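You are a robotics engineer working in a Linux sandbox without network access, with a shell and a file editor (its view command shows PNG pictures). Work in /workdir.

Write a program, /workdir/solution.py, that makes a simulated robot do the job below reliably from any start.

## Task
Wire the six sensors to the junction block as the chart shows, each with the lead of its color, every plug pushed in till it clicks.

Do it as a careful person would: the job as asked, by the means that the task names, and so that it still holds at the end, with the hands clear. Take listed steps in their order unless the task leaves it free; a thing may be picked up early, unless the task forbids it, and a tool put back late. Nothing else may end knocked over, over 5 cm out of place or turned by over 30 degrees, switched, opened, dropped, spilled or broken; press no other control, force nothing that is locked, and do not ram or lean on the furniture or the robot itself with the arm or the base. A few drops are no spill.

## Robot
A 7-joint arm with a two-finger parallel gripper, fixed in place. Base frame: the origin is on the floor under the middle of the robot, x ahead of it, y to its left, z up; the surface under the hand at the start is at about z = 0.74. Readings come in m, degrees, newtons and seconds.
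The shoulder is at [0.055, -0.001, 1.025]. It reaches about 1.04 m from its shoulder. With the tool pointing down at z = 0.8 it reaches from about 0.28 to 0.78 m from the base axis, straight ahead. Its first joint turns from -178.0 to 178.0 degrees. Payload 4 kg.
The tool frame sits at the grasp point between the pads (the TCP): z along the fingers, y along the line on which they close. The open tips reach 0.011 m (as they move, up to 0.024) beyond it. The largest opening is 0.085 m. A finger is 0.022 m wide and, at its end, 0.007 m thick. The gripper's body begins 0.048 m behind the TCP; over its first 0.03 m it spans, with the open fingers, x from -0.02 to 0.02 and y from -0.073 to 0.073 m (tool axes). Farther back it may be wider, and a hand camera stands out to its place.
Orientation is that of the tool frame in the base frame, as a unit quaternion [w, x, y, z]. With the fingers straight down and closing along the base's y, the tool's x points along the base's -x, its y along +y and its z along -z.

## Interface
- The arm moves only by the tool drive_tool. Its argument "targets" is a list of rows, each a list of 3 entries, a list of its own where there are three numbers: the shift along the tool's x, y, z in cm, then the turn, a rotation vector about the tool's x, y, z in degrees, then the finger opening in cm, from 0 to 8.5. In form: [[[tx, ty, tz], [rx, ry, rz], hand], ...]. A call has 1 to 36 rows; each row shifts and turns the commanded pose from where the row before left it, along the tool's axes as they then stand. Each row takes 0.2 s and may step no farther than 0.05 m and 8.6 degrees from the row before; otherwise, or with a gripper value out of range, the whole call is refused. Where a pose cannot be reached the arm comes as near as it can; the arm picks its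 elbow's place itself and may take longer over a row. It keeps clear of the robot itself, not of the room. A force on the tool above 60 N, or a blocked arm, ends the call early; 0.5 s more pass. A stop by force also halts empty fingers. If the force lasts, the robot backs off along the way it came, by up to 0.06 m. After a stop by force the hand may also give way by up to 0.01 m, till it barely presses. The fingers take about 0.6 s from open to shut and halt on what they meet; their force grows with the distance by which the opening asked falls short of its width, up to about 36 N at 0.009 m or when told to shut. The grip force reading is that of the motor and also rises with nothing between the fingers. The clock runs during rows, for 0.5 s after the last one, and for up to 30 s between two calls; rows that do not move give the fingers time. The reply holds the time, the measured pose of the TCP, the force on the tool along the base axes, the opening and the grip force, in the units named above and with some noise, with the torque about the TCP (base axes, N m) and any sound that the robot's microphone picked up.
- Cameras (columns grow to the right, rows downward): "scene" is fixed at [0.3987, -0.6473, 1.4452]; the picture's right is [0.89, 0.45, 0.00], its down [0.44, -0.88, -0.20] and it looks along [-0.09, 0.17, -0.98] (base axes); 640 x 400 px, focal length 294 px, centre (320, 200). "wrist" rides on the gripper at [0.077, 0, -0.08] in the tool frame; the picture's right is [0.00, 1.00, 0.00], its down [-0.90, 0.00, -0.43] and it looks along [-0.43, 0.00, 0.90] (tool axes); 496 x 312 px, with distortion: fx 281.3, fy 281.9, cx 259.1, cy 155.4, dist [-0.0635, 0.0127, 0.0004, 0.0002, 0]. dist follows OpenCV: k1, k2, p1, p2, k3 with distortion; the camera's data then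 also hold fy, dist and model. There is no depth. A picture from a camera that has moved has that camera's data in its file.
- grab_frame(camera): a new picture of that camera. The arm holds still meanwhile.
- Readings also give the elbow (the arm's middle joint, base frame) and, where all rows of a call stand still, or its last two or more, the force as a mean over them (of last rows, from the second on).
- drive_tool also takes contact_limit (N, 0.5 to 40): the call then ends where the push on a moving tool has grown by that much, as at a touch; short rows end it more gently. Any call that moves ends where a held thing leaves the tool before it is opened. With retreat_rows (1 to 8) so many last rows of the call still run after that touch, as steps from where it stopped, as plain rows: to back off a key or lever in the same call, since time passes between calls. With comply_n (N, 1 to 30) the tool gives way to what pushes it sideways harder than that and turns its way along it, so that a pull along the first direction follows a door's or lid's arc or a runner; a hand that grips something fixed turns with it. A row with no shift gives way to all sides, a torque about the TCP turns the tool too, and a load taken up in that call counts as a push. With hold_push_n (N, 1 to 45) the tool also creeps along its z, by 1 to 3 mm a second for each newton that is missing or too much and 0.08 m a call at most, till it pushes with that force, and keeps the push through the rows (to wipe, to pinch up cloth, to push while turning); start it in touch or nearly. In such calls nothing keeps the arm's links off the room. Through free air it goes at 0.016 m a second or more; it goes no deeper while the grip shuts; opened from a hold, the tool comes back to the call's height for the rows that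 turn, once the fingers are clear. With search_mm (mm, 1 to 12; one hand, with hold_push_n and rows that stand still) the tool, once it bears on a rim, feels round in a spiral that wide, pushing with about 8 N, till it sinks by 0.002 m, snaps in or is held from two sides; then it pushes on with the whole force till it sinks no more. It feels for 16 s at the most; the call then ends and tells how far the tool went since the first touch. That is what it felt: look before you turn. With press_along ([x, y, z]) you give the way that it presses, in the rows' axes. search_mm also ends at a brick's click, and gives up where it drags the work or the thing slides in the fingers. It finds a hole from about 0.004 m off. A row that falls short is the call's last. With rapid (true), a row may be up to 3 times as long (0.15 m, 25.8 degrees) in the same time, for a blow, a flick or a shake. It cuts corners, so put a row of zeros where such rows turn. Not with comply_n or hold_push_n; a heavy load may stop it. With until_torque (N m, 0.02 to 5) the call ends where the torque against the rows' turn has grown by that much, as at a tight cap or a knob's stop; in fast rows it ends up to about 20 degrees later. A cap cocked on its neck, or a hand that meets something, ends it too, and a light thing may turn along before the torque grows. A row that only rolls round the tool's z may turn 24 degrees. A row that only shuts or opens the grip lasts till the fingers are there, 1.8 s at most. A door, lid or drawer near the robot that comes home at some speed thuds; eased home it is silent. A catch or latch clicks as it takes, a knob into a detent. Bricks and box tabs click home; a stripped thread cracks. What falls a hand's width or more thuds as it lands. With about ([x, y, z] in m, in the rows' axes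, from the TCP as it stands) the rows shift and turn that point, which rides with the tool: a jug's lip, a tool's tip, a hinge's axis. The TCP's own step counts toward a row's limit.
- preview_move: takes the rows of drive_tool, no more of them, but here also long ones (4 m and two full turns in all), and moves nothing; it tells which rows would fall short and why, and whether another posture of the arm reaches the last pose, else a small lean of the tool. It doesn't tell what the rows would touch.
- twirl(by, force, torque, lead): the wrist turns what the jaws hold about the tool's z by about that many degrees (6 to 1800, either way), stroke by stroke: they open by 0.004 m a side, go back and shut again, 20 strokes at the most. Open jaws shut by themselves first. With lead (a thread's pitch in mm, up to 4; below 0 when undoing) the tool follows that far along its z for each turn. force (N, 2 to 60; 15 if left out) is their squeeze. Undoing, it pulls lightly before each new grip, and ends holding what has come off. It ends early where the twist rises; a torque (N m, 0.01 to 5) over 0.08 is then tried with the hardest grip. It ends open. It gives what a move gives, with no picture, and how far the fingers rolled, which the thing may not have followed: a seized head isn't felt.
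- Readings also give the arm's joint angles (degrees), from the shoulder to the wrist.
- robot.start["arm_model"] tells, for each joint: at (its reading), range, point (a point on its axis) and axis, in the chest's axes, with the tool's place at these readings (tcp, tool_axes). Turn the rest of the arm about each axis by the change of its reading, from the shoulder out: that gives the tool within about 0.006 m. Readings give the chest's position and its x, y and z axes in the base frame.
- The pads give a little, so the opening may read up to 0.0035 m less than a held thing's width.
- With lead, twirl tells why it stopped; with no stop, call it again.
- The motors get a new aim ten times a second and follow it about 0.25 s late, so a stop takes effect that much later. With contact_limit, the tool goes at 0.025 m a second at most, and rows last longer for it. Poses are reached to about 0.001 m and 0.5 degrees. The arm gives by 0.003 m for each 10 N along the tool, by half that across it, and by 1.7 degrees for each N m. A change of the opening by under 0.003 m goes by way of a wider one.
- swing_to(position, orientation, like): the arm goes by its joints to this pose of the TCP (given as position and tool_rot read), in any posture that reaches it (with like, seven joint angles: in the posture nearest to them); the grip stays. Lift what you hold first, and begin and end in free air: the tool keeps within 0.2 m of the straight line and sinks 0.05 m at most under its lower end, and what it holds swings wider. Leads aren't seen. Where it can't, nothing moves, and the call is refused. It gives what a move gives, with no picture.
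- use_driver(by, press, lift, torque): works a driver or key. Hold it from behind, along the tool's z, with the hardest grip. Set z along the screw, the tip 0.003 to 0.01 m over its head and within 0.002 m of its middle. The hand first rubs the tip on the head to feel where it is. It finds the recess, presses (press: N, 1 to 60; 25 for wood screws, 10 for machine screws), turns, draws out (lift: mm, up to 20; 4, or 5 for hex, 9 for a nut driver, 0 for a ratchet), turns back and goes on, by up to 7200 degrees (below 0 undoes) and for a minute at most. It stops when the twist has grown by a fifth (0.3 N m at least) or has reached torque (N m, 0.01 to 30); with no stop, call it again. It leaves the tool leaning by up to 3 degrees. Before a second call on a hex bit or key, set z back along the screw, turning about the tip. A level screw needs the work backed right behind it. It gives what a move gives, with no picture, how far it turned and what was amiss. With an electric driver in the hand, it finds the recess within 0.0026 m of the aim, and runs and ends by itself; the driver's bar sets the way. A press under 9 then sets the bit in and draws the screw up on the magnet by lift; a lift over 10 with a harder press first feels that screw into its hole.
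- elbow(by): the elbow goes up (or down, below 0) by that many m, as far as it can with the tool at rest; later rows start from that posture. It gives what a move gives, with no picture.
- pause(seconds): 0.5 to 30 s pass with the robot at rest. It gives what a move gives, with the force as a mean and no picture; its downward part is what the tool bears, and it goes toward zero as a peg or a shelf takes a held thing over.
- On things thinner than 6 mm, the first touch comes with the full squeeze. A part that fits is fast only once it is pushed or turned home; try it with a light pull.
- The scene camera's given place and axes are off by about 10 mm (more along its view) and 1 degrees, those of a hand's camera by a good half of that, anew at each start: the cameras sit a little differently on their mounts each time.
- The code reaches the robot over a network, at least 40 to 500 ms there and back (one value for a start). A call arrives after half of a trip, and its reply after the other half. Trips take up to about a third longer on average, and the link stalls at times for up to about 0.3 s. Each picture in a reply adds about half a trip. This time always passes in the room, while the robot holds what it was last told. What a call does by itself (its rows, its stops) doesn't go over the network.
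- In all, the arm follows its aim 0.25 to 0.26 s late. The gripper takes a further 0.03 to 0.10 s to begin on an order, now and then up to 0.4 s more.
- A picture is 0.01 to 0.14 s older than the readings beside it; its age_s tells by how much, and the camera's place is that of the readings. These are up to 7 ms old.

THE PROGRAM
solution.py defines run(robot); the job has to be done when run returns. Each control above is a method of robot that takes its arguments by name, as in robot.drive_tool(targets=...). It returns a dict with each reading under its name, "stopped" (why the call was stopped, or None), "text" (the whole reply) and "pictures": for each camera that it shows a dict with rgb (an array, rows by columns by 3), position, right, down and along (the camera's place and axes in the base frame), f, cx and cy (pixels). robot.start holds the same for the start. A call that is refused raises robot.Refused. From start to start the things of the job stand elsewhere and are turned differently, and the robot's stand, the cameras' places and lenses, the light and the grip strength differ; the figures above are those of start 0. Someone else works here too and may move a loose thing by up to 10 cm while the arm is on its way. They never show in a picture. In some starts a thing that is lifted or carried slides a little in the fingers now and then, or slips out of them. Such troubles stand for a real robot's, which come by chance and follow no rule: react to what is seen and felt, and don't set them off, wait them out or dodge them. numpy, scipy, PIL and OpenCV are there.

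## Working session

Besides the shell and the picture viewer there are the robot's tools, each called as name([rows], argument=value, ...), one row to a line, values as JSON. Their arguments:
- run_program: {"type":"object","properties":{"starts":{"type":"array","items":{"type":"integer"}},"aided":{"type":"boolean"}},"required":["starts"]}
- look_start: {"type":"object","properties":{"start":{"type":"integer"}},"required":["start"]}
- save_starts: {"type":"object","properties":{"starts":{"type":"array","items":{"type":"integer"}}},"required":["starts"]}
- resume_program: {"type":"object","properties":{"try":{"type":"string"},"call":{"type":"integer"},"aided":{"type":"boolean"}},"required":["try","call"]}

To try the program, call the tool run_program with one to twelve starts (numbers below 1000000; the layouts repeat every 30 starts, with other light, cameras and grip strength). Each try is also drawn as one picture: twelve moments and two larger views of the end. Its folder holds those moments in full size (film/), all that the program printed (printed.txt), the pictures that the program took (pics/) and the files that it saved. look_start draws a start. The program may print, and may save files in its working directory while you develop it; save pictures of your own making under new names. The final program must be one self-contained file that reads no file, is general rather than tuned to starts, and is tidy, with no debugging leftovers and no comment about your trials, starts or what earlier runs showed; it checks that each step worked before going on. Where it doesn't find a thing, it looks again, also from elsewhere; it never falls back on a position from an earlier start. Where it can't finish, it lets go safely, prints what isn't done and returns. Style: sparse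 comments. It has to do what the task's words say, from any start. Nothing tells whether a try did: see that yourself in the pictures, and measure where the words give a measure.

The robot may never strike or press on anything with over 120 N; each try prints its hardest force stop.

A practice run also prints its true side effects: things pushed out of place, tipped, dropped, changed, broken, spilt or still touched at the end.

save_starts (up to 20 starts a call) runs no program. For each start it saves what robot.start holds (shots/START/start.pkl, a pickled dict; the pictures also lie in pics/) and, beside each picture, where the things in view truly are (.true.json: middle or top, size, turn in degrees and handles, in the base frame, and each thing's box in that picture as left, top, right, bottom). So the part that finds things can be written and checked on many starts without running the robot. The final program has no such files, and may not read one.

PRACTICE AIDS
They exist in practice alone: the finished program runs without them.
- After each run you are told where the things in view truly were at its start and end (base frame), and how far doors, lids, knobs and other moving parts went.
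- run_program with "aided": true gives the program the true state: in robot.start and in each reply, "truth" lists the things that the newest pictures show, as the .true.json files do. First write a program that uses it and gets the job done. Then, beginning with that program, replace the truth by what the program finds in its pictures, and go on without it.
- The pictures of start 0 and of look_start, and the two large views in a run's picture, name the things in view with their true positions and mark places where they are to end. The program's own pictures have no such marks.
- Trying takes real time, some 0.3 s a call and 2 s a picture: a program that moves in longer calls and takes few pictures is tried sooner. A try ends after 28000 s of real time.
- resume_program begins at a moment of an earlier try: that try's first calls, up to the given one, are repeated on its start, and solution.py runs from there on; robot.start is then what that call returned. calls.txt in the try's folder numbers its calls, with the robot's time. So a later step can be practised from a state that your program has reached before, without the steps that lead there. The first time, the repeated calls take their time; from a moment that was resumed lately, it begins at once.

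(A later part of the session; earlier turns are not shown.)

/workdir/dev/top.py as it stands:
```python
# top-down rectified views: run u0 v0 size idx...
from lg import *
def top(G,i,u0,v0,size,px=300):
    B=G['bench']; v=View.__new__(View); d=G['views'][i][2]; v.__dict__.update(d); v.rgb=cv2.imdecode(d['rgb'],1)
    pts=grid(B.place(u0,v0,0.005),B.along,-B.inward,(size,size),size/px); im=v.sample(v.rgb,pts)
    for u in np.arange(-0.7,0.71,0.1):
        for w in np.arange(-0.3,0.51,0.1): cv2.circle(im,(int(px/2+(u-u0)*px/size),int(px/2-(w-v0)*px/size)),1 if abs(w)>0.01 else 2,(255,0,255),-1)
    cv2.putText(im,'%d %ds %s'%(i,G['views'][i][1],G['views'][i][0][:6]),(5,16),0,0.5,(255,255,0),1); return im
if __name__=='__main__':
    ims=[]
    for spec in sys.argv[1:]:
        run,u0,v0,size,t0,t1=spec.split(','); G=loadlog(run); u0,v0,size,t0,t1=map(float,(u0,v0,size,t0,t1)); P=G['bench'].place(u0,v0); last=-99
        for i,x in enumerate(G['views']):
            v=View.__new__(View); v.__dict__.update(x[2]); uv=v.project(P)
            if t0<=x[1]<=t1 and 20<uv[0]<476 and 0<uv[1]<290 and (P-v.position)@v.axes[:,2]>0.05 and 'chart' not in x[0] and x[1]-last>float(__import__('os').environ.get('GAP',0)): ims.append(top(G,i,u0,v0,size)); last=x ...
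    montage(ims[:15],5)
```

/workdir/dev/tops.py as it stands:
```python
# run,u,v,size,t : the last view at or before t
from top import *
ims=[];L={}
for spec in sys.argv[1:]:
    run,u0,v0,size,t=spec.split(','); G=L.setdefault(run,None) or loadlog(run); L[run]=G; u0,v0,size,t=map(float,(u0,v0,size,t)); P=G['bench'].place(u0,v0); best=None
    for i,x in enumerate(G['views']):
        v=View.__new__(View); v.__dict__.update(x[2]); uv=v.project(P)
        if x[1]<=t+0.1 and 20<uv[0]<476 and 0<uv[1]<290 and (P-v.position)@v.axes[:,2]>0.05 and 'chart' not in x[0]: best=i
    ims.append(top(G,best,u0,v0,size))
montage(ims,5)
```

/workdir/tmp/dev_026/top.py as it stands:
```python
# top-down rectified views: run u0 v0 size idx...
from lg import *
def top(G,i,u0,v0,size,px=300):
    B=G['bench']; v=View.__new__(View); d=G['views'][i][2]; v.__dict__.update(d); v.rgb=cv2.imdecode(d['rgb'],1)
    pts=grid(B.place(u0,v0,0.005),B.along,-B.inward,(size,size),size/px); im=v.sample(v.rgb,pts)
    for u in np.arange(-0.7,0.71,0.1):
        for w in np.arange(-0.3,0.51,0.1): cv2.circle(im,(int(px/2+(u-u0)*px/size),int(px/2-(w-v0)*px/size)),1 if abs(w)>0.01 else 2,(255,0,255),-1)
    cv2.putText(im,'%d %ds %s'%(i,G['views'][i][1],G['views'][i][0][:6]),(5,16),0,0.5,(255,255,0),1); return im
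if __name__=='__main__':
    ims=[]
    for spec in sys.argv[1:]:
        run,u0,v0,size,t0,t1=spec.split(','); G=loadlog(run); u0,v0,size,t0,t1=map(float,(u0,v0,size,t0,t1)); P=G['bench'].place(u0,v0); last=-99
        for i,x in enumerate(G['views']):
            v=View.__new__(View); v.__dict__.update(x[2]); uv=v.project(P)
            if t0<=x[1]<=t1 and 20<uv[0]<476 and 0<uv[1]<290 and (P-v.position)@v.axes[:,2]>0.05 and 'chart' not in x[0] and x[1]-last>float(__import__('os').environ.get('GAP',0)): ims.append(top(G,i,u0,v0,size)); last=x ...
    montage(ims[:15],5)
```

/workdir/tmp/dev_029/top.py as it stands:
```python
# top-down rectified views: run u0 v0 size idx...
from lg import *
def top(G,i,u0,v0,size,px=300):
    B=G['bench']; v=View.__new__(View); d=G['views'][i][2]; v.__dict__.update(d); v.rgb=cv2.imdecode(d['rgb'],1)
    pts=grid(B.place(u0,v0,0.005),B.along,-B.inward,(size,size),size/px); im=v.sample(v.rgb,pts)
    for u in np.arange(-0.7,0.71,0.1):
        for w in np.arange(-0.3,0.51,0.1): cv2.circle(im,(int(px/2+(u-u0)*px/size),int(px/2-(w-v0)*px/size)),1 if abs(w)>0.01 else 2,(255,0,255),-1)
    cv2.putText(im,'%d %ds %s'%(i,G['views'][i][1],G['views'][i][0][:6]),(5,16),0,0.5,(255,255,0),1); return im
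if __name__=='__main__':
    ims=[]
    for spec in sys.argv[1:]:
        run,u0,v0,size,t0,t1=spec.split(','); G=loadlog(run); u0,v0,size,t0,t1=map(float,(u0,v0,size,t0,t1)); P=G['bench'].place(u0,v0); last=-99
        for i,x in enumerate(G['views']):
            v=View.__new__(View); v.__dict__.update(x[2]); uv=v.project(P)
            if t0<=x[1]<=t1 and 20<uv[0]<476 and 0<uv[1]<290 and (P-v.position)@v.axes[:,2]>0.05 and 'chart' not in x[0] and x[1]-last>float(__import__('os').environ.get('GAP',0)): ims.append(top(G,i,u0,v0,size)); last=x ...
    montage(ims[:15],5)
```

View /workdir/tmp/a.png

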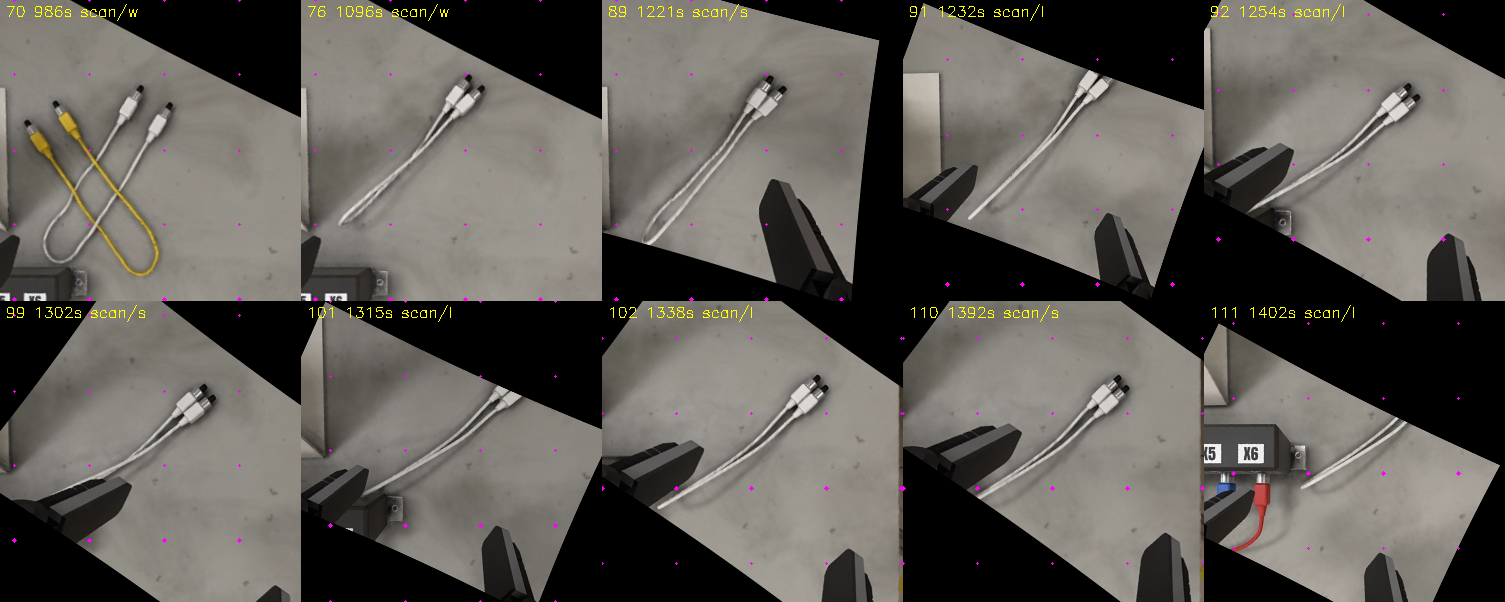

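```bash
cd /workdir; grep -v "   view\|drive" runs/034_start142/log.txt | awk '$1>430 && $1<1300' | cut -c1-250 | head -70; cat dev/p5_plug.py
```

```text
 437.9  pushed True ['snap'] off [-0.1  0.3 -0.5]
 449.8 scan red[-0.406, 0.115, 0.007] y0 p0 b0.91 n0.68 crowded; red[-0.45, 0.104, 0.007] y0 p0 b0.91 n0.69; blue[-0.395, 0.222, 0.007] y1 p0 b0.91 n0.61; blue[-0.35, 0.223, 0.007] y1 p0 b0.92 n0.61; yellow[0.333, 0.068, 0.007] y-27 p0 b0.96 n0.71; w
 449.8 WIRE yellow[0.333, 0.068, 0.007] y-27 p0 b0.96 n0.71 flip1 tilt0 roll0 op0.026 cost0.0 direct []
 462.3  sight yellow[0.332, 0.068, 0.007] y-26 p0 b0.96 n0.87
 462.3  take yellow[0.332, 0.068, 0.007] y-26 p0 b0.96 n0.87 flip1 tilt0 roll0 op0.026 cost0.0 direct 
 468.8  took 0.0144 c[-0.6, -0.0, 18.5] pitch0.0 yaw0.0 off [-0.9 -0.9 -0.1]
 523.5  laid [-0.5, -0.05, 0.0]
 531.4  refit c[-2.1, -0.6, 18.9] pitch-0.4 yaw0.7 0.0144
 546.2  pushed True ['snap'] off [-0.2  0.8 -0.7]
 567.4 scan white[0.301, 0.197, 0.007] y27 p0 b0.81 n0.62 crowded; white[0.314, 0.208, 0.007] y36 p0 b0.84 n0.60 crowded; red[-0.451, 0.104, 0.007] y0 p0 b0.93 n0.56; red[-0.406, 0.115, 0.007] y0 p0 b0.93 n0.59 crowded; blue[-0.395, 0.222, 0.007] y1 
 567.4 SEARCH yellow
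 572.7 scan white[0.301, 0.197, 0.007] y27 p0 b0.81 n0.62 crowded; white[0.314, 0.208, 0.007] y36 p0 b0.84 n0.60 crowded; red[-0.451, 0.104, 0.007] y0 p0 b0.93 n0.56; red[-0.406, 0.115, 0.007] y0 p0 b0.93 n0.59 crowded; blue[-0.395, 0.222, 0.007] y1 
 579.5 scan red[-0.406, 0.115, 0.007] y0 p0 b0.92 n0.67 crowded; red[-0.45, 0.103, 0.007] y0 p0 b0.90 n0.67; blue[-0.395, 0.222, 0.007] y1 p0 b0.91 n0.61; blue[-0.35, 0.223, 0.007] y1 p0 b0.92 n0.59; white[0.301, 0.197, 0.007] y27 p0 b0.81 n0.62 crow
 579.5 START OVER yellow
 579.5  take yellow[-0.25, -0.025, 0.04] y0 p0 b0.00 n0.00 flip1 tilt0 roll0 op0.026 cost0.0 INDIRECT 
 592.8  took 0.0155 c[-0.0, -0.0, 18.1] pitch0.2 yaw-0.0 off [-0.   0.1 -0.4]
 636.9  laid [-0.5, -0.05, 0.0]
 644.8  refit c[0.4, -0.7, 18.3] pitch0.6 yaw0.8 0.0148
 656.1  pushed True ['snap'] off [-0.3  1.   1.1]
 664.9 scan red[-0.451, 0.103, 0.007] y0 p0 b0.93 n0.55; red[-0.406, 0.115, 0.007] y0 p0 b0.93 n0.57 crowded; blue[-0.395, 0.222, 0.007] y1 p0 b0.90 n0.49; blue[-0.35, 0.223, 0.007] y1 p0 b0.90 n0.47; white[0.301, 0.197, 0.007] y27 p0 b0.81 n0.62 cro
 664.9 SEARCH yellow
 668.6 scan red[-0.451, 0.103, 0.007] y0 p0 b0.93 n0.55; red[-0.406, 0.115, 0.007] y0 p0 b0.93 n0.57 crowded; blue[-0.395, 0.222, 0.007] y1 p0 b0.90 n0.49; blue[-0.35, 0.223, 0.007] y1 p0 b0.90 n0.47; white[0.301, 0.197, 0.007] y27 p0 b0.81 n0.62 cro
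 675.3 scan red[-0.406, 0.115, 0.007] y0 p0 b0.91 n0.67 crowded; red[-0.45, 0.103, 0.007] y0 p0 b0.91 n0.69; blue[-0.35, 0.223, 0.007] y1 p0 b0.91 n0.59; blue[-0.395, 0.222, 0.007] y1 p0 b0.90 n0.61; white[0.301, 0.197, 0.007] y27 p0 b0.81 n0.62 crow
 675.3 START OVER yellow
 675.3  take yellow[-0.25, -0.025, 0.04] y0 p0 b0.00 n0.00 flip1 tilt0 roll0 op0.026 cost0.0 INDIRECT 
 688.4  took 0.0149 c[0.5, 0.0, 19.0] pitch0.2 yaw0.0 off [-0.3  0.5  0.5]
 733.1  laid [-0.51, -0.04, 0.0]
 741.0  refit c[1.0, -0.2, 19.6] pitch0.8 yaw0.5 0.0149
 748.5  pushed True ['snap'] off [-0.3  1.7  0.2]
 757.7 scan red[-0.451, 0.104, 0.007] y0 p0 b0.92 n0.58; red[-0.406, 0.115, 0.007] y0 p0 b0.92 n0.59 crowded; blue[-0.395, 0.222, 0.007] y0 p0 b0.90 n0.49; blue[-0.35, 0.223, 0.007] y1 p0 b0.89 n0.49; white[0.301, 0.197, 0.007] y27 p0 b0.81 n0.62 cro
 757.7 SEARCH yellow
 761.7 scan red[-0.451, 0.104, 0.007] y0 p0 b0.92 n0.58; red[-0.406, 0.115, 0.007] y0 p0 b0.92 n0.59 crowded; blue[-0.395, 0.222, 0.007] y0 p0 b0.90 n0.49; blue[-0.35, 0.223, 0.007] y1 p0 b0.89 n0.49; white[0.301, 0.197, 0.007] y27 p0 b0.81 n0.62 cro
 768.4 scan red[-0.406, 0.115, 0.007] y0 p0 b0.92 n0.67 crowded; red[-0.45, 0.103, 0.007] y0 p0 b0.91 n0.69; blue[-0.395, 0.222, 0.007] y1 p0 b0.91 n0.63; blue[-0.35, 0.223, 0.007] y1 p0 b0.92 n0.61; white[0.301, 0.197, 0.007] y27 p0 b0.81 n0.62 crow
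 768.4 START OVER yellow
 768.4  take yellow[-0.25, -0.025, 0.04] y0 p0 b0.00 n0.00 flip1 tilt0 roll0 op0.026 cost0.0 INDIRECT 
 781.5  took 0.0153 c[-0.2, 0.0, 19.1] pitch0.1 yaw0.0 off [0.2 0.1 0.5]
 825.7  laid [-0.51, -0.05, 0.0]
 833.7  refit c[0.8, -0.2, 19.3] pitch1.7 yaw0.4 0.0147
 840.9  pushed True ['snap'] off [-0.3  1.3  0.3]
 849.2 scan red[-0.45, 0.104, 0.007] y0 p0 b0.93 n0.57; red[-0.406, 0.115, 0.007] y1 p0 b0.92 n0.59 crowded; blue[-0.395, 0.222, 0.007] y0 p0 b0.89 n0.46; blue[-0.35, 0.223, 0.007] y0 p0 b0.91 n0.51; white[0.301, 0.197, 0.007] y27 p0 b0.81 n0.62 crow
 849.2 SEARCH yellow
 852.9 scan red[-0.45, 0.104, 0.007] y0 p0 b0.93 n0.57; red[-0.406, 0.115, 0.007] y1 p0 b0.92 n0.59 crowded; blue[-0.395, 0.222, 0.007] y0 p0 b0.89 n0.46; blue[-0.35, 0.223, 0.007] y0 p0 b0.91 n0.51; white[0.301, 0.197, 0.007] y27 p0 b0.81 n0.62 crow
 859.9 scan red[-0.406, 0.115, 0.007] y0 p0 b0.92 n0.65 crowded; red[-0.45, 0.104, 0.007] y0 p0 b0.92 n0.71; blue[-0.395, 0.222, 0.007] y1 p0 b0.90 n0.62; blue[-0.35, 0.223, 0.007] y1 p0 b0.91 n0.59; white[0.301, 0.197, 0.007] y27 p0 b0.81 n0.62 crow
 859.9 START OVER yellow
 859.9  take yellow[-0.25, -0.025, 0.04] y0 p0 b0.00 n0.00 flip1 tilt0 roll0 op0.026 cost0.0 INDIRECT 
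 872.9  took 0.0153 c[-0.5, -0.0, 18.0] pitch0.2 yaw0.0 off [ 0.2 -0.4 -0.6]
 917.1  laid [-0.51, -0.05, 0.0]
 925.1  refit c[0.5, -0.4, 18.0] pitch0.6 yaw0.4 0.0149
 932.7  pushed True ['snap'] off [-0.5  1.7  0.4]
 940.4 scan red[-0.451, 0.104, 0.007] y0 p0 b0.93 n0.58; red[-0.406, 0.115, 0.007] y1 p0 b0.92 n0.56 crowded; blue[-0.395, 0.222, 0.007] y1 p0 b0.90 n0.48; blue[-0.35, 0.223, 0.007] y1 p0 b0.89 n0.48; white[0.301, 0.197, 0.007] y27 p0 b0.81 n0.62 cro
 940.4 SEARCH yellow
 944.6 scan red[-0.451, 0.104, 0.007] y0 p0 b0.93 n0.58; red[-0.406, 0.115, 0.007] y1 p0 b0.92 n0.56 crowded; blue[-0.395, 0.222, 0.007] y1 p0 b0.90 n0.48; blue[-0.35, 0.223, 0.007] y1 p0 b0.89 n0.48; white[0.301, 0.197, 0.007] y27 p0 b0.81 n0.62 cro
 951.2 scan red[-0.406, 0.115, 0.007] y0 p0 b0.92 n0.66 crowded; red[-0.45, 0.104, 0.007] y0 p0 b0.91 n0.71; blue[-0.395, 0.222, 0.007] y1 p0 b0.90 n0.61; blue[-0.35, 0.223, 0.007] y1 p0 b0.91 n0.62; white[0.301, 0.197, 0.007] y27 p0 b0.81 n0.62 crow
 951.2 START OVER yellow
 951.2  take yellow[-0.25, -0.025, 0.04] y0 p0 b0.00 n0.00 flip1 tilt0 roll0 op0.026 cost0.0 INDIRECT 
 963.2  took 0.0152 c[-0.2, 0.0, 19.2] pitch0.2 yaw-0.0 off [0.2 0.3 0.7]
1007.3  laid [-0.51, -0.04, 0.0]
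1015.2  refit c[0.9, -0.2, 19.5] pitch1.0 yaw0.3 0.0147
1026.2  pushed True ['snap'] off [0.1 1.2 0.4]
1034.6 scan red[-0.451, 0.104, 0.007] y0 p0 b0.93 n0.58; red[-0.406, 0.115, 0.007] y1 p0 b0.92 n0.58 crowded; blue[-0.395, 0.222, 0.007] y1 p0 b0.88 n0.51; blue[-0.35, 0.223, 0.007] y1 p0 b0.90 n0.49; white[0.301, 0.197, 0.007] y27 p0 b0.81 n0.62 cro
1034.6 SEARCH yellow
1039.2 scan red[-0.451, 0.104, 0.007] y0 p0 b0.93 n0.58; red[-0.406, 0.115, 0.007] y1 p0 b0.92 n0.58 crowded; blue[-0.395, 0.222, 0.007] y1 p0 b0.88 n0.51; blue[-0.35, 0.223, 0.007] y1 p0 b0.90 n0.49; white[0.301, 0.197, 0.007] y27 p0 b0.81 n0.62 cro
1045.9 scan red[-0.406, 0.115, 0.007] y0 p0 b0.92 n0.67 crowded; red[-0.45, 0.104, 0.007] y0 p0 b0.91 n0.69; blue[-0.395, 0.222, 0.007] y2 p0 b0.90 n0.62; blue[-0.35, 0.223, 0.007] y1 p0 b0.91 n0.61; white[0.301, 0.197, 0.007] y27 p0 b0.81 n0.62 crow
1045.9 START OVER yellow
1045.9  take yellow[-0.25, -0.025, 0.04] y0 p0 b0.00 n0.00 flip1 tilt0 roll0 op0.026 cost0.0 INDIRECT 
1059.0  took 0.015 c[-0.3, 0.0, 18.5] pitch-0.0 yaw0.0 off [ 0.3  0.  -0.1]
1103.2  laid [-0.51, -0.05, 0.0]
1111.1  refit c[0.5, -0.1, 18.8] pitch0.8 yaw0.0 0.0147
1121.2  pushed True ['snap'] off [-0.6  3.   0.2]
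1130.7 scan red[-0.451, 0.104, 0.007] y0 p0 b0.93 n0.58; red[-0.406, 0.115, 0.007] y0 p0 b0.93 n0.58 crowded; blue[-0.395, 0.222, 0.007] y1 p0 b0.91 n0.48; blue[-0.35, 0.223, 0.007] y1 p0 b0.90 n0.45; white[0.301, 0.197, 0.007] y27 p0 b0.81 n0.62 cro


# ------------------------------------------------------------------- plugs

PLUG_HALF = 0.0075     # half the side of its square body
PLUG_TIP = 0.035       # from the middle of the body
SEATED = 0.0244        # from the middle of the body to the socket's face
SIDE, TOP, SLEEVE, NOSE = 1, 2, 3, 4


class Plug:
    """centre is the middle of its body, axis points toward its tip."""

    def __init__(self, colour, centre, axis, above=UP):
        self.colour, self.centre, self.axis = colour, np.array(centre, float), unit(axis)
        self.aside = unit(np.cross(above, self.axis))
        self.above = np.cross(self.axis, self.aside)
        self.body = self.nose = self.fit = 0.0   # how plainly it was seen
        self.crowded = self.covered = False
        self.time = 0.0

    def at(self, points):
        return self.centre + np.asarray(points, float) @ np.array([self.axis, self.aside, self.above])

    def moved(self, along=0.0, aside=0.0, above=0.0, yaw=0.0, pitch=0.0):
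        axis = self.axis + np.tan(yaw) * self.aside + np.tan(pitch) * self.above
        return Plug(self.colour, self.at([along, aside, above]), axis, self.above)

    def carried(self, shift, R):
        return Plug(self.colour, shift + R @ self.centre, R @ self.axis, R @ self.above)

    def solid(self):
        corners = list(product((-0.028, SEATED), (-0.0085, 0.0085), (-0.0085, 0.0085)))
        return Solid(self.at(corners), (*COLOURS, "black"))

    def inspect(self, view):
        """Notes whether other things lie where the fingers go, or across its back."""
        rest = np.ones_like(view.clear["table"])
        view.blank(rest, self.at(list(product((-0.03, 0.036), (-0.009, 0.009), (-0.008, 0.009)))))
        foreign = sum(ramp(view.maps[name], 0.3, 0.7) for name in COLOURS if name != self.colour)
        beside = [(s, side * t, -0.003) for s in np.linspace(-0.013, 0.013, 14) for side in (-1, 1) for t in np.linspace(0.009, 0.021, 7)]
        back = [(s, t, PLUG_HALF) for s in np.linspace(-0.011, 0.011, 12) for t in (-0.004, 0, 0.004)]
        self.crowded = view.sample((foreign + ramp(view.maps[self.colour], 0.3, 0.7)) * rest, self.at([beside])).mean() > 0.025
        self.covered = view.sample(foreign, self.at([back])).mean() > 0.15
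        self.time = view.time
        return self


def plug_parts():
    """Convex parts of a plug, as (kind, corners)."""
    def tube(*rings):
        return np.array([(s, r * np.cos(a), r * np.sin(a)) for s, r in rings for a in np.arange(12) * np.pi / 6])

    edge = PLUG_HALF - 0.0015
    outline = [(y * a, z * b) for y, z in ((PLUG_HALF, edge), (edge, PLUG_HALF)) for a in (-1, 1) for b in (-1, 1)]
    return [(TOP, tube((-0.026, 0.0033), (-0.012, 0.005))),
            (SIDE, np.array([(s, y, z) for s in (-0.012, 0.0122) for y, z in outline])),
            (TOP, np.array(list(product((-0.012, 0.0122), (-0.007, 0.007), (PLUG_HALF,))))),
            (SLEEVE, tube((0.0122, 0.007), (0.025, 0.007))),
            (NOSE, tube((0.025, 0.00425), (PLUG_TIP, 0.00425)))]


PLUG_PARTS = plug_parts()


class Outline:
    """Compares a plug's outline with the piece of a picture around its expected place."""

    def __init__(self, view, plug, room=0.012):
        self.view = view
        corners = view.project(plug.at(list(product((-0.026 - room, PLUG_TIP + room), *[(-0.008 - room, 0.008 + room)] * 2))))
        pixel = np.linalg.norm(plug.centre - view.position) / view.focal[0]
        self.zoom, self.corner = pixel / 0.0004, corners.min(0)
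        size = np.clip((corners.max(0) - self.corner) * self.zoom, 8, 400).astype(int)
        shift = np.array([[1 / self.zoom, 0, self.corner[0]], [0, 1 / self.zoom, self.corner[1]]])

        def cut(image):
            return cv2.warpAffine(image, shift, tuple(size.tolist()), flags=cv2.INTER_LINEAR | cv2.WARP_INVERSE_MAP)

        self.clear, self.clear_black = cut(view.clear[plug.colour]), cut(view.clear["black"])
        self.colour, self.black = cut(view.maps[plug.colour]), cut(view.maps["black"])
        own, strict = self.colour - 0.5 * self.clear, plug.colour != "white"
        self.worth = np.stack([0 * own, own if strict else 0.3 * (own + 0.3 * self.clear), own,
                               0.5 * strict * (0.3 * self.clear - self.colour),
                               1.5 * (self.black - 0.5 * self.clear_black)]).reshape(5, -1)
        self.index = np.arange(self.worth.shape[1])

    def draw(self, plug):
        labels = np.zeros(self.colour.shape, np.uint8)
        level = (self.view.position - plug.centre) @ plug.axis
        for kind, corners in sorted(PLUG_PARTS, key=lambda part: -abs(np.clip(level, *part[1][[0, -1], 0]) - level)):
            uv = (self.view.project(plug.at(corners)) - self.corner) * self.zoom
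            cv2.fillConvexPoly(labels, cv2.convexHull(np.round(16 * uv).astype(np.int32)), kind, shift=4)
        return labels

    def score(self, plug):
        return self.worth[self.draw(plug).ravel(), self.index].sum() / 1500

    def rate(self, plug):
        labels = self.draw(plug)
        plug.body, sleeve, plug.nose = (float(image[labels == kind].sum() / max((labels == kind).sum(), 1)) for image, kind
                                        in ((self.colour, TOP), (self.colour, SLEEVE), (self.black, NOSE)))
        if plug.colour != "white":
            plug.body -= max(0.0, 1.5 * sleeve - 0.3)
        return plug


def fit_plug(plug, views, steps, leeway=None):
    """The plug moved, in the ways that steps names, to where the views show it."""
    outlines = [Outline(view, plug) for view in views]

    def score(x):
        by = dict(zip(steps, x))
        moved = plug.moved(**by)
        return sum(o.score(moved) for o in outlines) - sum(0.01 * (by[k] / size) ** 2 for k, size in (leeway or {}).items())

    x, value = climb(score, list(steps.values()))
    fitted = outlines[-1].rate(plug.moved(**dict(zip(steps, x))))
    fitted.fit = value
    return fitted


FLAT = dict(along=0.002, aside=0.002, yaw=0.1)


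def plugs_in(view, colour, near, size, z=TABLE_Z + PLUG_HALF):
    """The plugs of a colour within a square, taken to lie level at height z; the plainest first."""
    points = grid(np.array([*near[:2], z]), np.eye(3)[0], np.eye(3)[1], (size, size), 0.0015)
    mass = cv2.GaussianBlur(view.sample(view.maps[colour], points + PLUG_HALF * UP), (0, 0), 2.7)
    tops = np.argwhere((mass > 0.58) & (mass == ndimage.maximum_filter(mass, 9)))
    coloured = [(list(product((-9, -3, 3, 9), (-4.5, 0, 4.5), (7.5,))), 1.0), (list(product((-8, 0, 8), (-14, 14), (0,))), -0.5),
                ([(-18, 0, 4)], 0.3), ([(18, -3, 6), (18, 3, 6)], -0.3 * (colour != "white"))]
    black = [(list(product((27, 30), (-1.5, 1.5), (3,))), 0.8), ([(41, 0, 0), (30, -10, 0), (30, 10, 0)], -0.4)]
    guesses = [Plug(colour, along * heading(yaw), heading(yaw))
               for yaw in rad(np.arange(0, 360, 8)) for along in (-0.008, -0.004, 0, 0.004, 0.008)]
    probes = [(view.maps[name], np.array([guess.at(0.001 * np.array(spots)) for guess in guesses]), weight)
              for name, groups in ((colour, coloured), ("black", black)) for spots, weight in groups]
    rough = []
    for place in points[tuple(tops.T)]:
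        scores = sum(weight * view.sample(image, spots + place).mean(1) for image, spots, weight in probes)
        best = guesses[scores.argmax()]
        rough.append((scores.max(), Plug(colour, best.centre + place, best.axis)))
    found = []
    for score, plug in sorted(rough, key=lambda item: -item[0])[:20]:
        ring = plug.at([[(s, t, 0) for s in np.linspace(-0.02, 0.045, 12) for t in (-0.022, -0.015, 0.015, 0.022)]])
        on_table = view.sample(view.maps["table"], ring).sum() > 0.3 * view.sample(view.clear["table"], ring).sum()
        if score > 1.05 and on_table and all(np.linalg.norm(plug.centre - other.centre) > 0.013 for other in found):
            plug = fit_plug(plug, [view], FLAT)
            if plug.body > 0.55 and plug.nose > 0.3 and all(np.linalg.norm(plug.centre - other.centre) > 0.012 for other in found):
                found.append(plug)
    return found


def locate(first, second, views):
    """The plug that two views show at these places, or None if they can't be the same one."""
    rays = [unit(plug.centre - view.position) for plug, view in zip((first, second), views)]
    heights = TABLE_Z + PLUG_HALF + np.arange(0, 0.09, 0.001)
    a, b = (view.position + np.outer((heights - view.position[2]) / ray[2], ray) for view, ray in zip(views, rays))
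    gaps = np.linalg.norm(a - b, axis=1)
    k = np.argmin(gaps + 0.05 * (heights - heights[0]))
    if gaps[k] > 0.005 or first.axis @ second.axis < 0.9:
        return None
    flat = fit_plug(Plug(second.colour, b[0], second.axis * [1, 1, 0]), views, FLAT)
    free = fit_plug(Plug(second.colour, b[k], second.axis), views, dict(FLAT, above=0.002, pitch=0.1),
                    dict(above=0.01, pitch=0.15))
    raised = free.centre[2] - heights[0] > 0.0015 + 0.012 * abs(free.axis[2])
    return free if raised and free.fit > flat.fit + 0.04 else flat
```

```bash
cd /workdir; cat dev/p6_bench.py dev/p7_hand.py
```

```text
# ------------------------------------------------------------------- bench

class Bench:
    """What is known of the workplace; u goes along the rail to the right, v inward from the sockets."""

    CELL, SIZE = 0.00125, (1.6, 1.0)
    SIDE, FRONT = 0.6, -0.19   # the table's edges; colours beyond them are floor markings

    def __init__(self, rows, chart):
        self.rows, self.chart = {row.kind: row for row in rows}, chart
        self.origin = np.array([*np.mean([row.sockets for row in rows], (0, 1))[:2], TABLE_Z])
        self.along = unit((rows[1].centre - rows[0].centre) * [1, 1, 0])
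        self.inward = np.cross(UP, self.along)
        self.yaw = bearing(self.inward)
        self.seated = {}   # (colour, row's kind): plug
        self.loose = []
        self.cells = grid(self.place(0, 0.1, 0.004), self.along, self.inward, self.SIZE, self.CELL)
        self.layers = {name: np.zeros(self.cells.shape[:2], np.float32) for name in (*COLOURS, "table")}
        self.trust = np.zeros(self.cells.shape[:2], np.float32)

    def place(self, u, v, height=0.0):
        return self.origin + u * self.along + v * self.inward + height * UP

    def local(self, points):
        return (points - self.origin) @ np.array([self.along, self.inward, UP]).T

    def fixtures(self):
        return [solid for row in self.rows.values() for solid in row.solids()] + ([self.chart.solid()] if self.chart else [])

    def solids(self):
        return self.fixtures() + [plug.solid() for plug in self.seated.values()]

    def ends_done(self, colour):
        return [kind for kind in self.rows if (colour, kind) in self.seated]

    def record(self, views, colours):
        """Enters views from above in the map and in the list of loose plugs."""
        self.trust -= 1
        found = []
        for view in views:
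            rays = self.cells - view.position
            trust = 1 - 0.9 * rays[..., 2] / np.linalg.norm(rays, axis=2)
            better = (trust > self.trust) & (view.sample(view.clear["table"], self.cells) > 0.99)
            self.trust[better] = trust[better]
            for name, layer in self.layers.items():
                layer[better] = view.sample(view.maps[name], self.cells)[better]
            below, size = view.on_level(view.centre, TABLE_Z), 2.2 * (view.position[2] - TABLE_Z)
            for plug in (plug for colour in colours for plug in plugs_in(view, colour, below, size)):
                u, v, _ = self.local(plug.centre)
                if abs(u) < 0.7 and self.FRONT < v < 0.55:
                    found.append((np.linalg.norm(plug.centre - view.position), plug.inspect(view)))
        for colour in COLOURS:
            self.layers[colour][:round((self.FRONT - 0.1 + self.SIZE[1] / 2) / self.CELL)] = 0
        self.loose = [plug for plug in self.loose if plug.colour in colours
                      and not any(view.shows(plug.at([(-0.025, 0, 0), (0.04, 0, 0)])) for view in views)]
        self.note([plug for _, plug in sorted(found, key=lambda item: item[0])])

    def note(self, plugs):
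        """Adds loose plugs; of those in one place, the first counts."""
        known, self.loose = self.loose, []
        for plug in plugs + known:
            if all(np.linalg.norm(plug.centre - other.centre) > 0.012 for other in self.loose):
                self.loose.append(plug)

    def read(self, image, points):
        cells = (self.local(points)[..., :2] - [0, 0.1] + np.array(self.SIZE) / 2) / self.CELL
        return ndimage.map_coordinates(image, [cells[..., 1], cells[..., 0]], order=1)

    def pieces(self, colour):
        """The cells of each stretch of a lead that shows on the table."""
        labels, count = ndimage.label(self.layers[colour] > 0.25, np.ones((3, 3)))
        pieces = []
        for k, window in enumerate(ndimage.find_objects(labels), 1):
            cells = np.argwhere(labels[window] == k) + [window[0].start, window[1].start]
            if 30 < len(cells) < 5000 and self.layers[colour][tuple(cells.T)].max() > 0.75:
                ring = np.clip(cells[::4, None] + [(-8, 0), (8, 0), (0, -8), (0, 8)], 0, np.array(labels.shape) - 1)
                if self.layers["table"][ring[..., 0], ring[..., 1]].mean() > 0.2:
                    pieces.append(cells)
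        return pieces

    def covered_by(self, colour, others):
        """How often other leads cross over this one."""
        above = ndimage.maximum_filter(sum((self.layers[other] for other in others), 0 * self.trust), 3)
        count = 0
        for a, b in combinations(self.pieces(colour), 2):
            gaps, nearest = cKDTree(a).query(b)
            line = np.linspace(a[nearest[gaps.argmin()]], b[gaps.argmin()], 9)[2:-2]
            count += gaps.min() * self.CELL < 0.035 and ndimage.map_coordinates(above, line.T, order=1).mean() > 0.3
        return count

    def extent(self, colour):
        """u and v of what shows of a lead."""
        return self.local(self.cells[tuple(np.vstack(self.pieces(colour) + [np.zeros((0, 2), int)]).T)])[:, :2]

    def heads(self, colour):
        """Where a loose lead's plugs are, also those that lie too close together to be told apart."""
        thick = ndimage.uniform_filter(self.layers[colour], 13) > 0.93
        lumps = [self.cells[tuple(cells[thick[tuple(cells.T)]].T)] for cells in self.pieces(colour)]
        return [plug.centre for plug in self.loose if plug.colour == colour] + [lump.mean(0) for lump in lumps if len(lump)]

    def peril(self, colour):
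        """From 0 to 1, how near a lead lies or points to a side of the table; once touched, it tends to slide plugs first."""
        ends = [self.local(plug.at([s, 0, 0]))[0] for plug in self.loose if plug.colour == colour for s in (0.15, -0.22)]
        return ramp(np.abs(ends).max(initial=0), self.SIDE - 0.17, self.SIDE)

    def clutter(self, colour):
        """A map of how near other leads and the table's edges are once this lead is lifted."""
        own = ndimage.maximum_filter(self.layers[colour], 7)
        others = [other for other in COLOURS if other != colour]
        bare = np.clip(self.layers["table"] + own + sum(self.layers[other] for other in others), 0, 1)
        leads = sum(ramp(self.layers[other], 0.3, 0.7) * float(1 + 2.5 * self.peril(other)) for other in others)
        return cv2.GaussianBlur(leads, (0, 0), 23) + 3 * cv2.GaussianBlur(ndimage.minimum_filter(1 - bare, 13), (0, 0), 28)

    def spots(self, colour):
        """Places on the table, and how little room each offers."""
        points = grid(self.place(0, 0), self.along, self.inward, (1.08, 0.4), 0.02).reshape(-1, 3)
        room = np.min([solid.distance(points + 0.03 * UP) for solid in self.solids()], 0)
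        forward = np.maximum(-0.06 - self.local(points)[:, 1], 0)
        return points, self.read(self.clutter(colour), points) + 4 * np.maximum(0.09 - room, 0) + 2 * forward


# -------------------------------------------------------------------- hand

ASTRIDE = 0.026     # opening on the way to a plug
HELD_AT = 0.0185    # a plug's axis beyond the TCP
CABLE = 0.006
ALOFT = TABLE_Z + 0.33
STYLES = sorted((abs(tilt) / 30 + (tilt < 0) / 2 + abs(roll) / 9 + (opening < ASTRIDE) / 2 + (flip < 0),
                 flip, rad(tilt), rad(roll), opening)
                for flip, tilt, roll, opening in product((1, -1), range(-30, 41, 10), (0, -9, 9, -16, 16), (ASTRIDE, 0.021)))


class Grasp:
    """The open hand astride a plug, its tips no lower than floor."""

    def __init__(self, plug, style, floor):
        self.plug, self.style = plug, style
        self.cost, flip, tilt, roll, self.opening = style
        x, z = flip * plug.axis, -plug.above
        self.R = R = np.column_stack([x, np.cross(z, x), z]) @ turn([roll, 0, 0]) @ turn([0, tilt, 0])
        self.up = unit(UP - R[2, 1] * R[:, 1])
        p = plug.centre - HELD_AT * R[:, 2]
        lowest = min((p + finger(self.opening, side)[0] @ R.T)[:, 2].min() for side in (-1, 1))
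        self.p = p + self.up * max(0.0, floor - lowest) / self.up[2]
        self.above = self.p - 0.09 * R[:, 2]
        self.depth = (plug.centre - self.p) @ R[:, 2]
        self.direct = False

    def sweep(self):
        ways = [-s * self.R[:, 2] for s in (0, 0.015, 0.03, 0.05, 0.09)] + [s * self.up for s in (0.02, 0.05, 0.1)]
        return [(self.p + way, self.R) for way in ways]


def in_hand(plug, p, R):
    """The plug in the tool's axes once the pads have squared it up."""
    return Plug(plug.colour, (plug.centre - p) @ R * [1, 0, 1], plug.axis @ R * [1, 0, 1], -UP)


def tool_for(held, centre, axis):
    """The tool pose that puts the held plug there, level."""
    goal = Plug(held.colour, centre, axis)
    R = np.column_stack([goal.axis, goal.aside, goal.above]) @ np.array([held.axis, held.aside, held.above])
    return centre - R @ held.centre, R


class Hand:
    """Moves about the bench, looks, and takes and lays down plugs."""

    def __init__(self, robot):
        self.robot, self.arm = robot, Arm(robot)
        self.kinematics = self.arm.kinematics
        self.mount = np.zeros(6)
        self.bench = None
        self.held = None

    def obstacles(self):
        return self.bench.solids() if self.bench else []

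    def room(self, poses, opening, solids=None):
        """For each pose, how far the hand is from the solids."""
        middles, radii = hand_balls(opening)
        points = np.array([p + middles @ R.T for p, R in poses])
        gaps = [(solid.distance(points) - radii).min(1) for solid in (self.obstacles() if solids is None else solids)]
        return np.min(gaps + [np.ones(len(poses))], 0)

    def reaches(self, p, R):
        q = self.kinematics.solve(p, R)
        return q is not None and all(solid.distance(self.kinematics.forearm(q)).min() > 0.065 for solid in self.obstacles())

    def free(self, p, R, margin=0.015):
        return self.room([(p, R)], self.arm.opening)[0] > margin and self.reaches(p, R)

    def way_to(self, p, R):
        """Poses that lead to a pose, over whatever stands between."""
        near, opening = self.kinematics.near, max(self.arm.opening, self.arm.width)
        ends = [(self.arm.position, self.arm.axes), (p, R)]
        needed = min(0.03, *self.room(ends, opening)) - 0.003
        lowest = TABLE_Z + (0.18 if np.linalg.norm((p - ends[0][0])[:2]) > 0.13 else 0.09)
        for level in np.arange(lowest, TABLE_Z + 0.46, 0.06):
            raised = [near(q + (level - q[2]) * UP, axes) for q, axes in ends if q[2] < level]
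            poses = route([ends[0], *raised, ends[1]])
            if self.room(poses, opening).min() >= needed:
                return [near(*pose) for pose in poses[:-1]] + [(p, R)]
        raise Trouble("no free way")

    def swing_over(self, p, R):
        """Goes by the joints, which also sets the elbow right, if that way is free."""
        q = self.kinematics.solve(p, R)
        if q is None:
            return False
        poses = [self.kinematics.forward(between)[:2] for between in np.linspace(self.arm.joints, q, 16)]
        return self.room(poses, 0.085).min() > 0.03 and min(at[2] for at, _ in poses) > TABLE_Z + 0.2 and self.arm.swing(p, R)

    def travel(self, p, R):
        arm, kinematics = self.arm, self.kinematics
        if not kinematics.stable(arm.joints) or not kinematics.stable(kinematics.solve(p, R)) and p[2] > ALOFT - 0.06:
            self.rise(ALOFT - 0.05)
            over = (p, R) if p[2] > ALOFT - 0.06 else kinematics.near(p + (ALOFT - 0.05 - p[2]) * UP, R)
            if self.swing_over(*over) and arm.miss(p, R)[0] < 0.005:
                return
        if not arm.follow(self.way_to(p, R)) or arm.miss(p, R)[0] > 0.01:
            raise Trouble("the arm did not get there")

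    def rise(self, level=ALOFT):
        arm = self.arm
        if arm.position[2] < level - 0.01:
            poses = route([(arm.position, arm.axes), (arm.position + (level - arm.position[2]) * UP, arm.axes)])
            arm.follow([self.kinematics.near(*pose) for pose in poses])

    def carry(self, stops, guarded=True):
        """Takes what is held through the stops; if guarded, slowly and halting at a pull."""
        arm, near = self.arm, self.kinematics.near
        poses = [near(*pose) for pose in route([(arm.position, arm.axes)] + [near(*stop) for stop in stops])]
        if not (arm.follow(poses, step=0.02, swivel=5.0, contact_limit=6) if guarded else arm.glide(poses, 0.014)):
            raise Trouble("the lead caught or slipped")

    def look(self, solids=None):
        self.arm.drive([], rest=1 if abs(self.arm.width - self.arm.opening) < 0.005 or self.held else 3)
        view = View(self.robot.grab_frame(camera="wrist")["pictures"]["wrist"], self.arm, self.mount)
        view.sort_colours(self.obstacles() if solids is None else solids)
        return view

    def look_at(self, point, distance, yaw=None, tilts=(25, 35, 15, 45, 55), solids=None):
        self.arm.opening = 0.085
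        for farther, tilt in product((0, 0.08, 0.16), tilts):
            pose = pose_to_see(point, bearing(point) if yaw is None else yaw, rad(tilt), distance + farther)
            if self.free(*pose):
                try:
                    self.travel(*pose)
                    return self.look(solids)
                except Trouble:
                    self.rise()
        return None

    def spot(self, expected, stand, R):
        """A view from a stand, the plug in it that is most like the expected one, and the others of its colour."""
        self.travel(stand, R)
        view = self.look()
        seen = plugs_in(view, expected.colour, expected.centre, 0.18, expected.centre[2])
        plug = min((plug for plug in seen if plug.axis @ expected.axis > 0.8), default=None,
                   key=lambda plug: np.linalg.norm((plug.centre - expected.centre) @ np.column_stack([expected.axis, 2 * expected.aside])))
        return view, plug, [other for other in seen if other is not plug]

    def sight(self, grasp, quick=False):
        """The plug as two close views show it, the second from straight above the grasp; if quick, from that alone."""
        expected, R = grasp.plug, grasp.R
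        self.arm.opening = grasp.opening
        aside = unit(R[:, 1] * [1, 1, 0])
        shifts = [s * aside + h * UP for s, h in product((0.1, -0.1), (0.03, 0.08))] + [0.05 * UP - 0.07 * R[:, 0], 0.1 * UP]
        stand = next((grasp.above + shift for shift in shifts if self.free(grasp.above + shift, R)), grasp.above)
        before, first, _ = (None,) * 3 if quick else self.spot(expected, stand, R)
        view, plug, others = self.spot(expected, grasp.above + quick * 0.025 * expected.axis, R)
        self.bench.loose = [other for other in self.bench.loose if other is not expected and not (quick and other.colour == expected.colour)]
        if plug is None:
            raise Trouble("the plug is not where it was")
        plug = first and locate(first, plug, [before, view]) or plug
        self.bench.note([plug.inspect(view)] + others)
        return plug

    def close_on(self, p, R, way, widths, drift=0.0):
        """Comes down against `way` onto a pose and grips a thing of such a width, which may drift; gives the pose it gripped in."""
        arm = self.arm
        opening, begun = arm.opening, arm.time

        def aim(delay):
            return p + drift * (arm.time + delay - begun)

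        if not np.any(drift) and arm.miss(p + 0.09 * way, R)[0] > 0.015:
            self.travel(p + 0.07 * way, R)
        arm.settle(aim(3) + 0.03 * way, R, 0.001, tries=1 if np.any(drift) else 4)
        if arm.shift(aim(2.5) - arm.position, step=0.004, contact_limit=6):
            arm.settle(aim(1.6), R, 0.0, tries=1)
        elif np.linalg.norm(arm.position - p) < CABLE + 0.001:
            arm.shift(0.0015 * way)
        else:
            arm.shift(0.08 * way)
            raise Trouble("something is in the fingers' way")
        for _ in range(2):
            pose = arm.position - aim(0.5) + p, arm.axes
            arm.grip(0.0)
            if widths[0] < arm.width < widths[1]:
                return pose
            too_wide = arm.width > widths[0]
            arm.grip(opening)
            if not too_wide:
                break
            arm.shift(0.005 * way)   # above a cable that lies alongside
        arm.shift(0.08 * way)
        raise Trouble("the fingers caught too much") if too_wide else Empty("the fingers missed")

    def take(self, grasp, drift=0.0):
        self.arm.opening = grasp.opening
        widest = 0.0175 if grasp.plug.crowded else 0.0225   # it may stand on an edge
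        self.held = in_hand(grasp.plug, *self.close_on(grasp.p, grasp.R, -grasp.R[:, 2], (0.012, widest), drift))

    def holds(self):
        return self.held is not None and self.arm.width > 0.011

    def release(self, opening=0.024):
        self.held = None
        self.arm.grip(opening)
        self.rise(self.arm.position[2] + 0.1)

    def refit_held(self):
        """Looks at the plug in the fingers, in case it has slid."""
        arm, colour = self.arm, self.held.colour
        view = self.look(self.bench.fixtures())
        view.clear[colour] *= colour != "white"   # its body lies in the hand's shadow
        view.maps[colour] = ramp(view.maps[colour], 0.05, 0.4) * view.clear[colour]
        expected = self.held.carried(arm.position, arm.axes)
        steps = dict(along=0.002, aside=0.001, above=0.001, yaw=0.03, pitch=0.08)
        leeway = dict(along=0.004, aside=0.001, above=0.001, yaw=0.02, pitch=0.05)
        for along in (0, -0.008, 0.008):
            plug = fit_plug(expected.moved(along=along), [view], steps, leeway)
            if plug.nose > 0.6:
                break
        if not self.holds() or plug.nose < 0.6:
            raise Trouble("the plug does not sit well in the fingers")
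        local = plug.carried(-arm.position @ arm.axes, arm.axes.T)
        self.held = Plug(plug.colour, local.centre, local.axis, -UP)
```

```bash
cd /workdir; python3 dev/tops.py 034_start142,-0.42,0.0,0.45,450 034_start142,-0.42,-0.05,0.45,573 034_start142,-0.42,-0.05,0.45,669 034_start142,-0.42,-0.05,0.45,762 034_start142,-0.42,-0.05,0.45,853 034_start142,-0.42,-0.05,0.45,945 034_start142,-0.42,-0.05,0.45,1040 034_start142,-0.42,-0.05,0.45,1135 034_start142,-0.42,-0.05,0.45,1230 034_start142,0.35,0.1,0.45,450; grep -v "   view\|drive" runs/034_start142/log.txt | awk '$1>1130' | cut -c1-200 | grep -v " scan " | head -90
```

```text
1130.7 SEARCH yellow
1141.4 START OVER yellow
1141.4  take yellow[-0.25, -0.025, 0.04] y0 p0 b0.00 n0.00 flip1 tilt0 roll0 op0.026 cost0.0 INDIRECT 
1155.8  took 0.0152 c[-0.6, -0.0, 19.0] pitch-0.0 yaw-0.0 off [ 0.3 -0.4  0.4]
1200.1  laid [-0.51, -0.05, 0.0]
1208.1  refit c[-0.1, -0.2, 19.4] pitch-0.1 yaw0.1 0.0147
1219.1  pushed True ['snap'] off [-0.4  1.1 -0.4]
1226.8 WIRE yellow[-0.517, -0.008, 0.007] y77 p0 b0.96 n0.61 flip1 tilt0 roll0 op0.026 cost0.0 direct ['S']
1233.8  sight yellow[-0.516, -0.01, 0.007] y75 p0 b0.95 n0.83
1233.8  take yellow[-0.516, -0.01, 0.007] y75 p0 b0.95 n0.83 flip1 tilt0 roll0 op0.026 cost0.0 direct 
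1241.5  took 0.0208 c[0.1, 0.0, 18.6] pitch-0.0 yaw0.0 off [-0.2  0.1 -0.1]
1279.3  refit c[-0.9, -0.0, 18.5] pitch0.3 yaw-0.2 0.0207
1290.1  pushed True ['snap'] off [ 0.1  1.4 -3.6]
1302.0 WIRE red[-0.45, 0.103, 0.007] y0 p0 b0.90 n0.67 flip1 tilt0 roll0 op0.026 cost0.0 direct []
1314.2  sight red[-0.45, 0.103, 0.007] y0 p0 b0.94 n0.86
1314.2  take red[-0.45, 0.103, 0.007] y0 p0 b0.94 n0.86 flip1 tilt0 roll0 op0.026 cost0.0 direct 
1321.8  took 0.0148 c[-0.3, -0.0, 18.8] pitch-0.0 yaw-0.0 off [-0.1 -0.5  0.4]
1375.1  laid [0.4, -0.04, 0.0]
1383.1  refit c[-0.7, -0.5, 19.0] pitch1.0 yaw0.0 0.0148
1394.1  pushed True ['snap'] off [-0.1  0.7  0. ]
1413.2 WIRE red[0.424, -0.01, 0.007] y-21 p0 b0.93 n0.67 flip1 tilt0 roll0 op0.026 cost0.0 direct ['X']
1422.6  sight red[0.424, -0.009, 0.007] y-21 p0 b0.95 n0.84
1422.6  take red[0.424, -0.009, 0.007] y-21 p0 b0.95 n0.84 flip1 tilt0 roll0 op0.026 cost0.0 direct 
1430.3  took 0.0149 c[-0.9, -0.0, 19.6] pitch0.4 yaw-0.0 off [-0.2 -0.5  0.6]
1465.1  refit c[-2.2, -0.2, 20.0] pitch0.4 yaw0.0 0.0149
1475.8  pushed True ['snap'] off [ 0.4  0.1 -1.2]
1488.1 WIRE blue[-0.395, 0.222, 0.007] y1 p0 b0.90 n0.61 flip1 tilt10 roll0 op0.026 cost0.3 direct []
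1509.0  sight blue[-0.395, 0.222, 0.007] y1 p0 b0.91 n0.83
1509.0  take blue[-0.395, 0.222, 0.007] y1 p0 b0.91 n0.83 flip1 tilt10 roll0 op0.026 cost0.3 direct 
1516.3  took 0.0147 c[-0.1, 0.0, 20.1] pitch10.0 yaw-0.0 off [0.1 0.3 0.3]
1570.5  laid [0.41, -0.04, 0.0]
1578.4  refit c[-0.2, -0.5, 20.0] pitch11.4 yaw0.0 0.0147
1586.2  pushed True ['snap'] off [0.1 1.7 0. ]
1605.5 WIRE blue[0.434, -0.029, 0.007] y-36 p0 b0.93 n0.67 flip1 tilt0 roll0 op0.026 cost0.0 direct ['X']
1613.4  sight blue[0.434, -0.029, 0.007] y-37 p0 b0.94 n0.88
1613.4  take blue[0.434, -0.029, 0.007] y-37 p0 b0.94 n0.88 flip1 tilt0 roll0 op0.026 cost0.0 direct 
1621.0  took 0.0151 c[0.1, -0.0, 18.7] pitch-0.2 yaw0.0 off [-0.3 -0.   1.1]
1657.0  refit c[-0.3, -0.4, 18.7] pitch0.3 yaw0.4 0.0148
1665.9  pushed True ['snap'] off [-0.3  1.3  1.2]
1678.2 SEARCH white
1732.0 DRAG white
1732.0  hold [0.354, 0.158, 0.025] 0.026
1738.1  hold [0.355, 0.157, 0.025] 0.026
1769.9  set down [0.2, 0.14, 0.0]
1774.5 WIRE white[0.204, 0.147, 0.007] y-93 p0 b0.89 n0.83 flip1 tilt0 roll0 op0.026 cost0.0 direct []
1779.2  sight white[0.202, 0.147, 0.007] y-92 p0 b0.87 n0.89
1779.2  take white[0.202, 0.147, 0.007] y-92 p0 b0.87 n0.89 flip1 tilt0 roll0 op0.026 cost0.0 direct 
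1787.6  took 0.0148 c[-0.7, 0.0, 18.0] pitch0.1 yaw0.0 off [ 0.2 -0.8  0.5]
1835.5  laid [0.45, -0.04, 0.0]
1843.5  refit c[-5.8, 0.0, 17.6] pitch-1.2 yaw0.2 0.015
1845.5  refit c[-5.9, -0.2, 17.4] pitch-2.0 yaw0.0 0.015
1863.5  pushed False [] off [ 0.5 -8.6 -5.1]
1868.2 RESEAT ('white', 'X')
1868.2  take white[0.17, -0.026, 0.04] y0 p0 b0.00 n0.00 flip1 tilt0 roll0 op0.026 cost0.0 INDIRECT 
1875.6  took 0.0152 c[-0.5, -0.0, 19.7] pitch0.1 yaw-0.0 off [ 0.  -0.5  0.1]
1886.5  pushed True ['snap'] off [1.4 7.4 2.2]
1895.9 WIRE white[0.277, 0.068, 0.007] y0 p0 b0.59 n0.63 flip1 tilt0 roll0 op0.026 cost0.8 direct ['X']
1902.3  sight white[0.277, 0.068, 0.007] y0 p0 b0.72 n0.87
1902.3  take white[0.277, 0.068, 0.007] y0 p0 b0.72 n0.87 flip1 tilt0 roll0 op0.026 cost0.7 direct 
1909.8  took 0.015 c[-0.4, -0.0, 18.8] pitch0.2 yaw-0.0 off [-0.  -0.4  0.1]
1912.3 !! TROUBLE in carry the lead caught or slipped | stopped in row 4: the held thing left the tool; the commanded pose is now the measured one | w 0.0001 [0.277, 0.069, 0.065] 
1935.5 WIRE white[0.288, 0.072, 0.007] y-6 p0 b0.76 n0.72 flip1 tilt0 roll0 op0.026 cost0.0 direct ['X']
1943.7  sight white[0.288, 0.07, 0.007] y-7 p0 b0.77 n0.87
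1943.7  take white[0.288, 0.07, 0.007] y-7 p0 b0.77 n0.87 flip1 tilt0 roll0 op0.026 cost0.1 direct 
1950.2  took 0.0149 c[0.1, -0.0, 18.8] pitch-0.3 yaw0.0 off [-0.4  0.1 -0.2]
1979.9  refit c[-3.4, -0.2, 18.5] pitch-0.9 yaw0.0 0.0149
1982.0  refit c[-3.2, -0.1, 18.3] pitch-1.8 yaw0.2 0.0149
1999.6  pushed True ['snap'] off [-0.3 -1.3 -4.3]
2024.5 doubtful []
```

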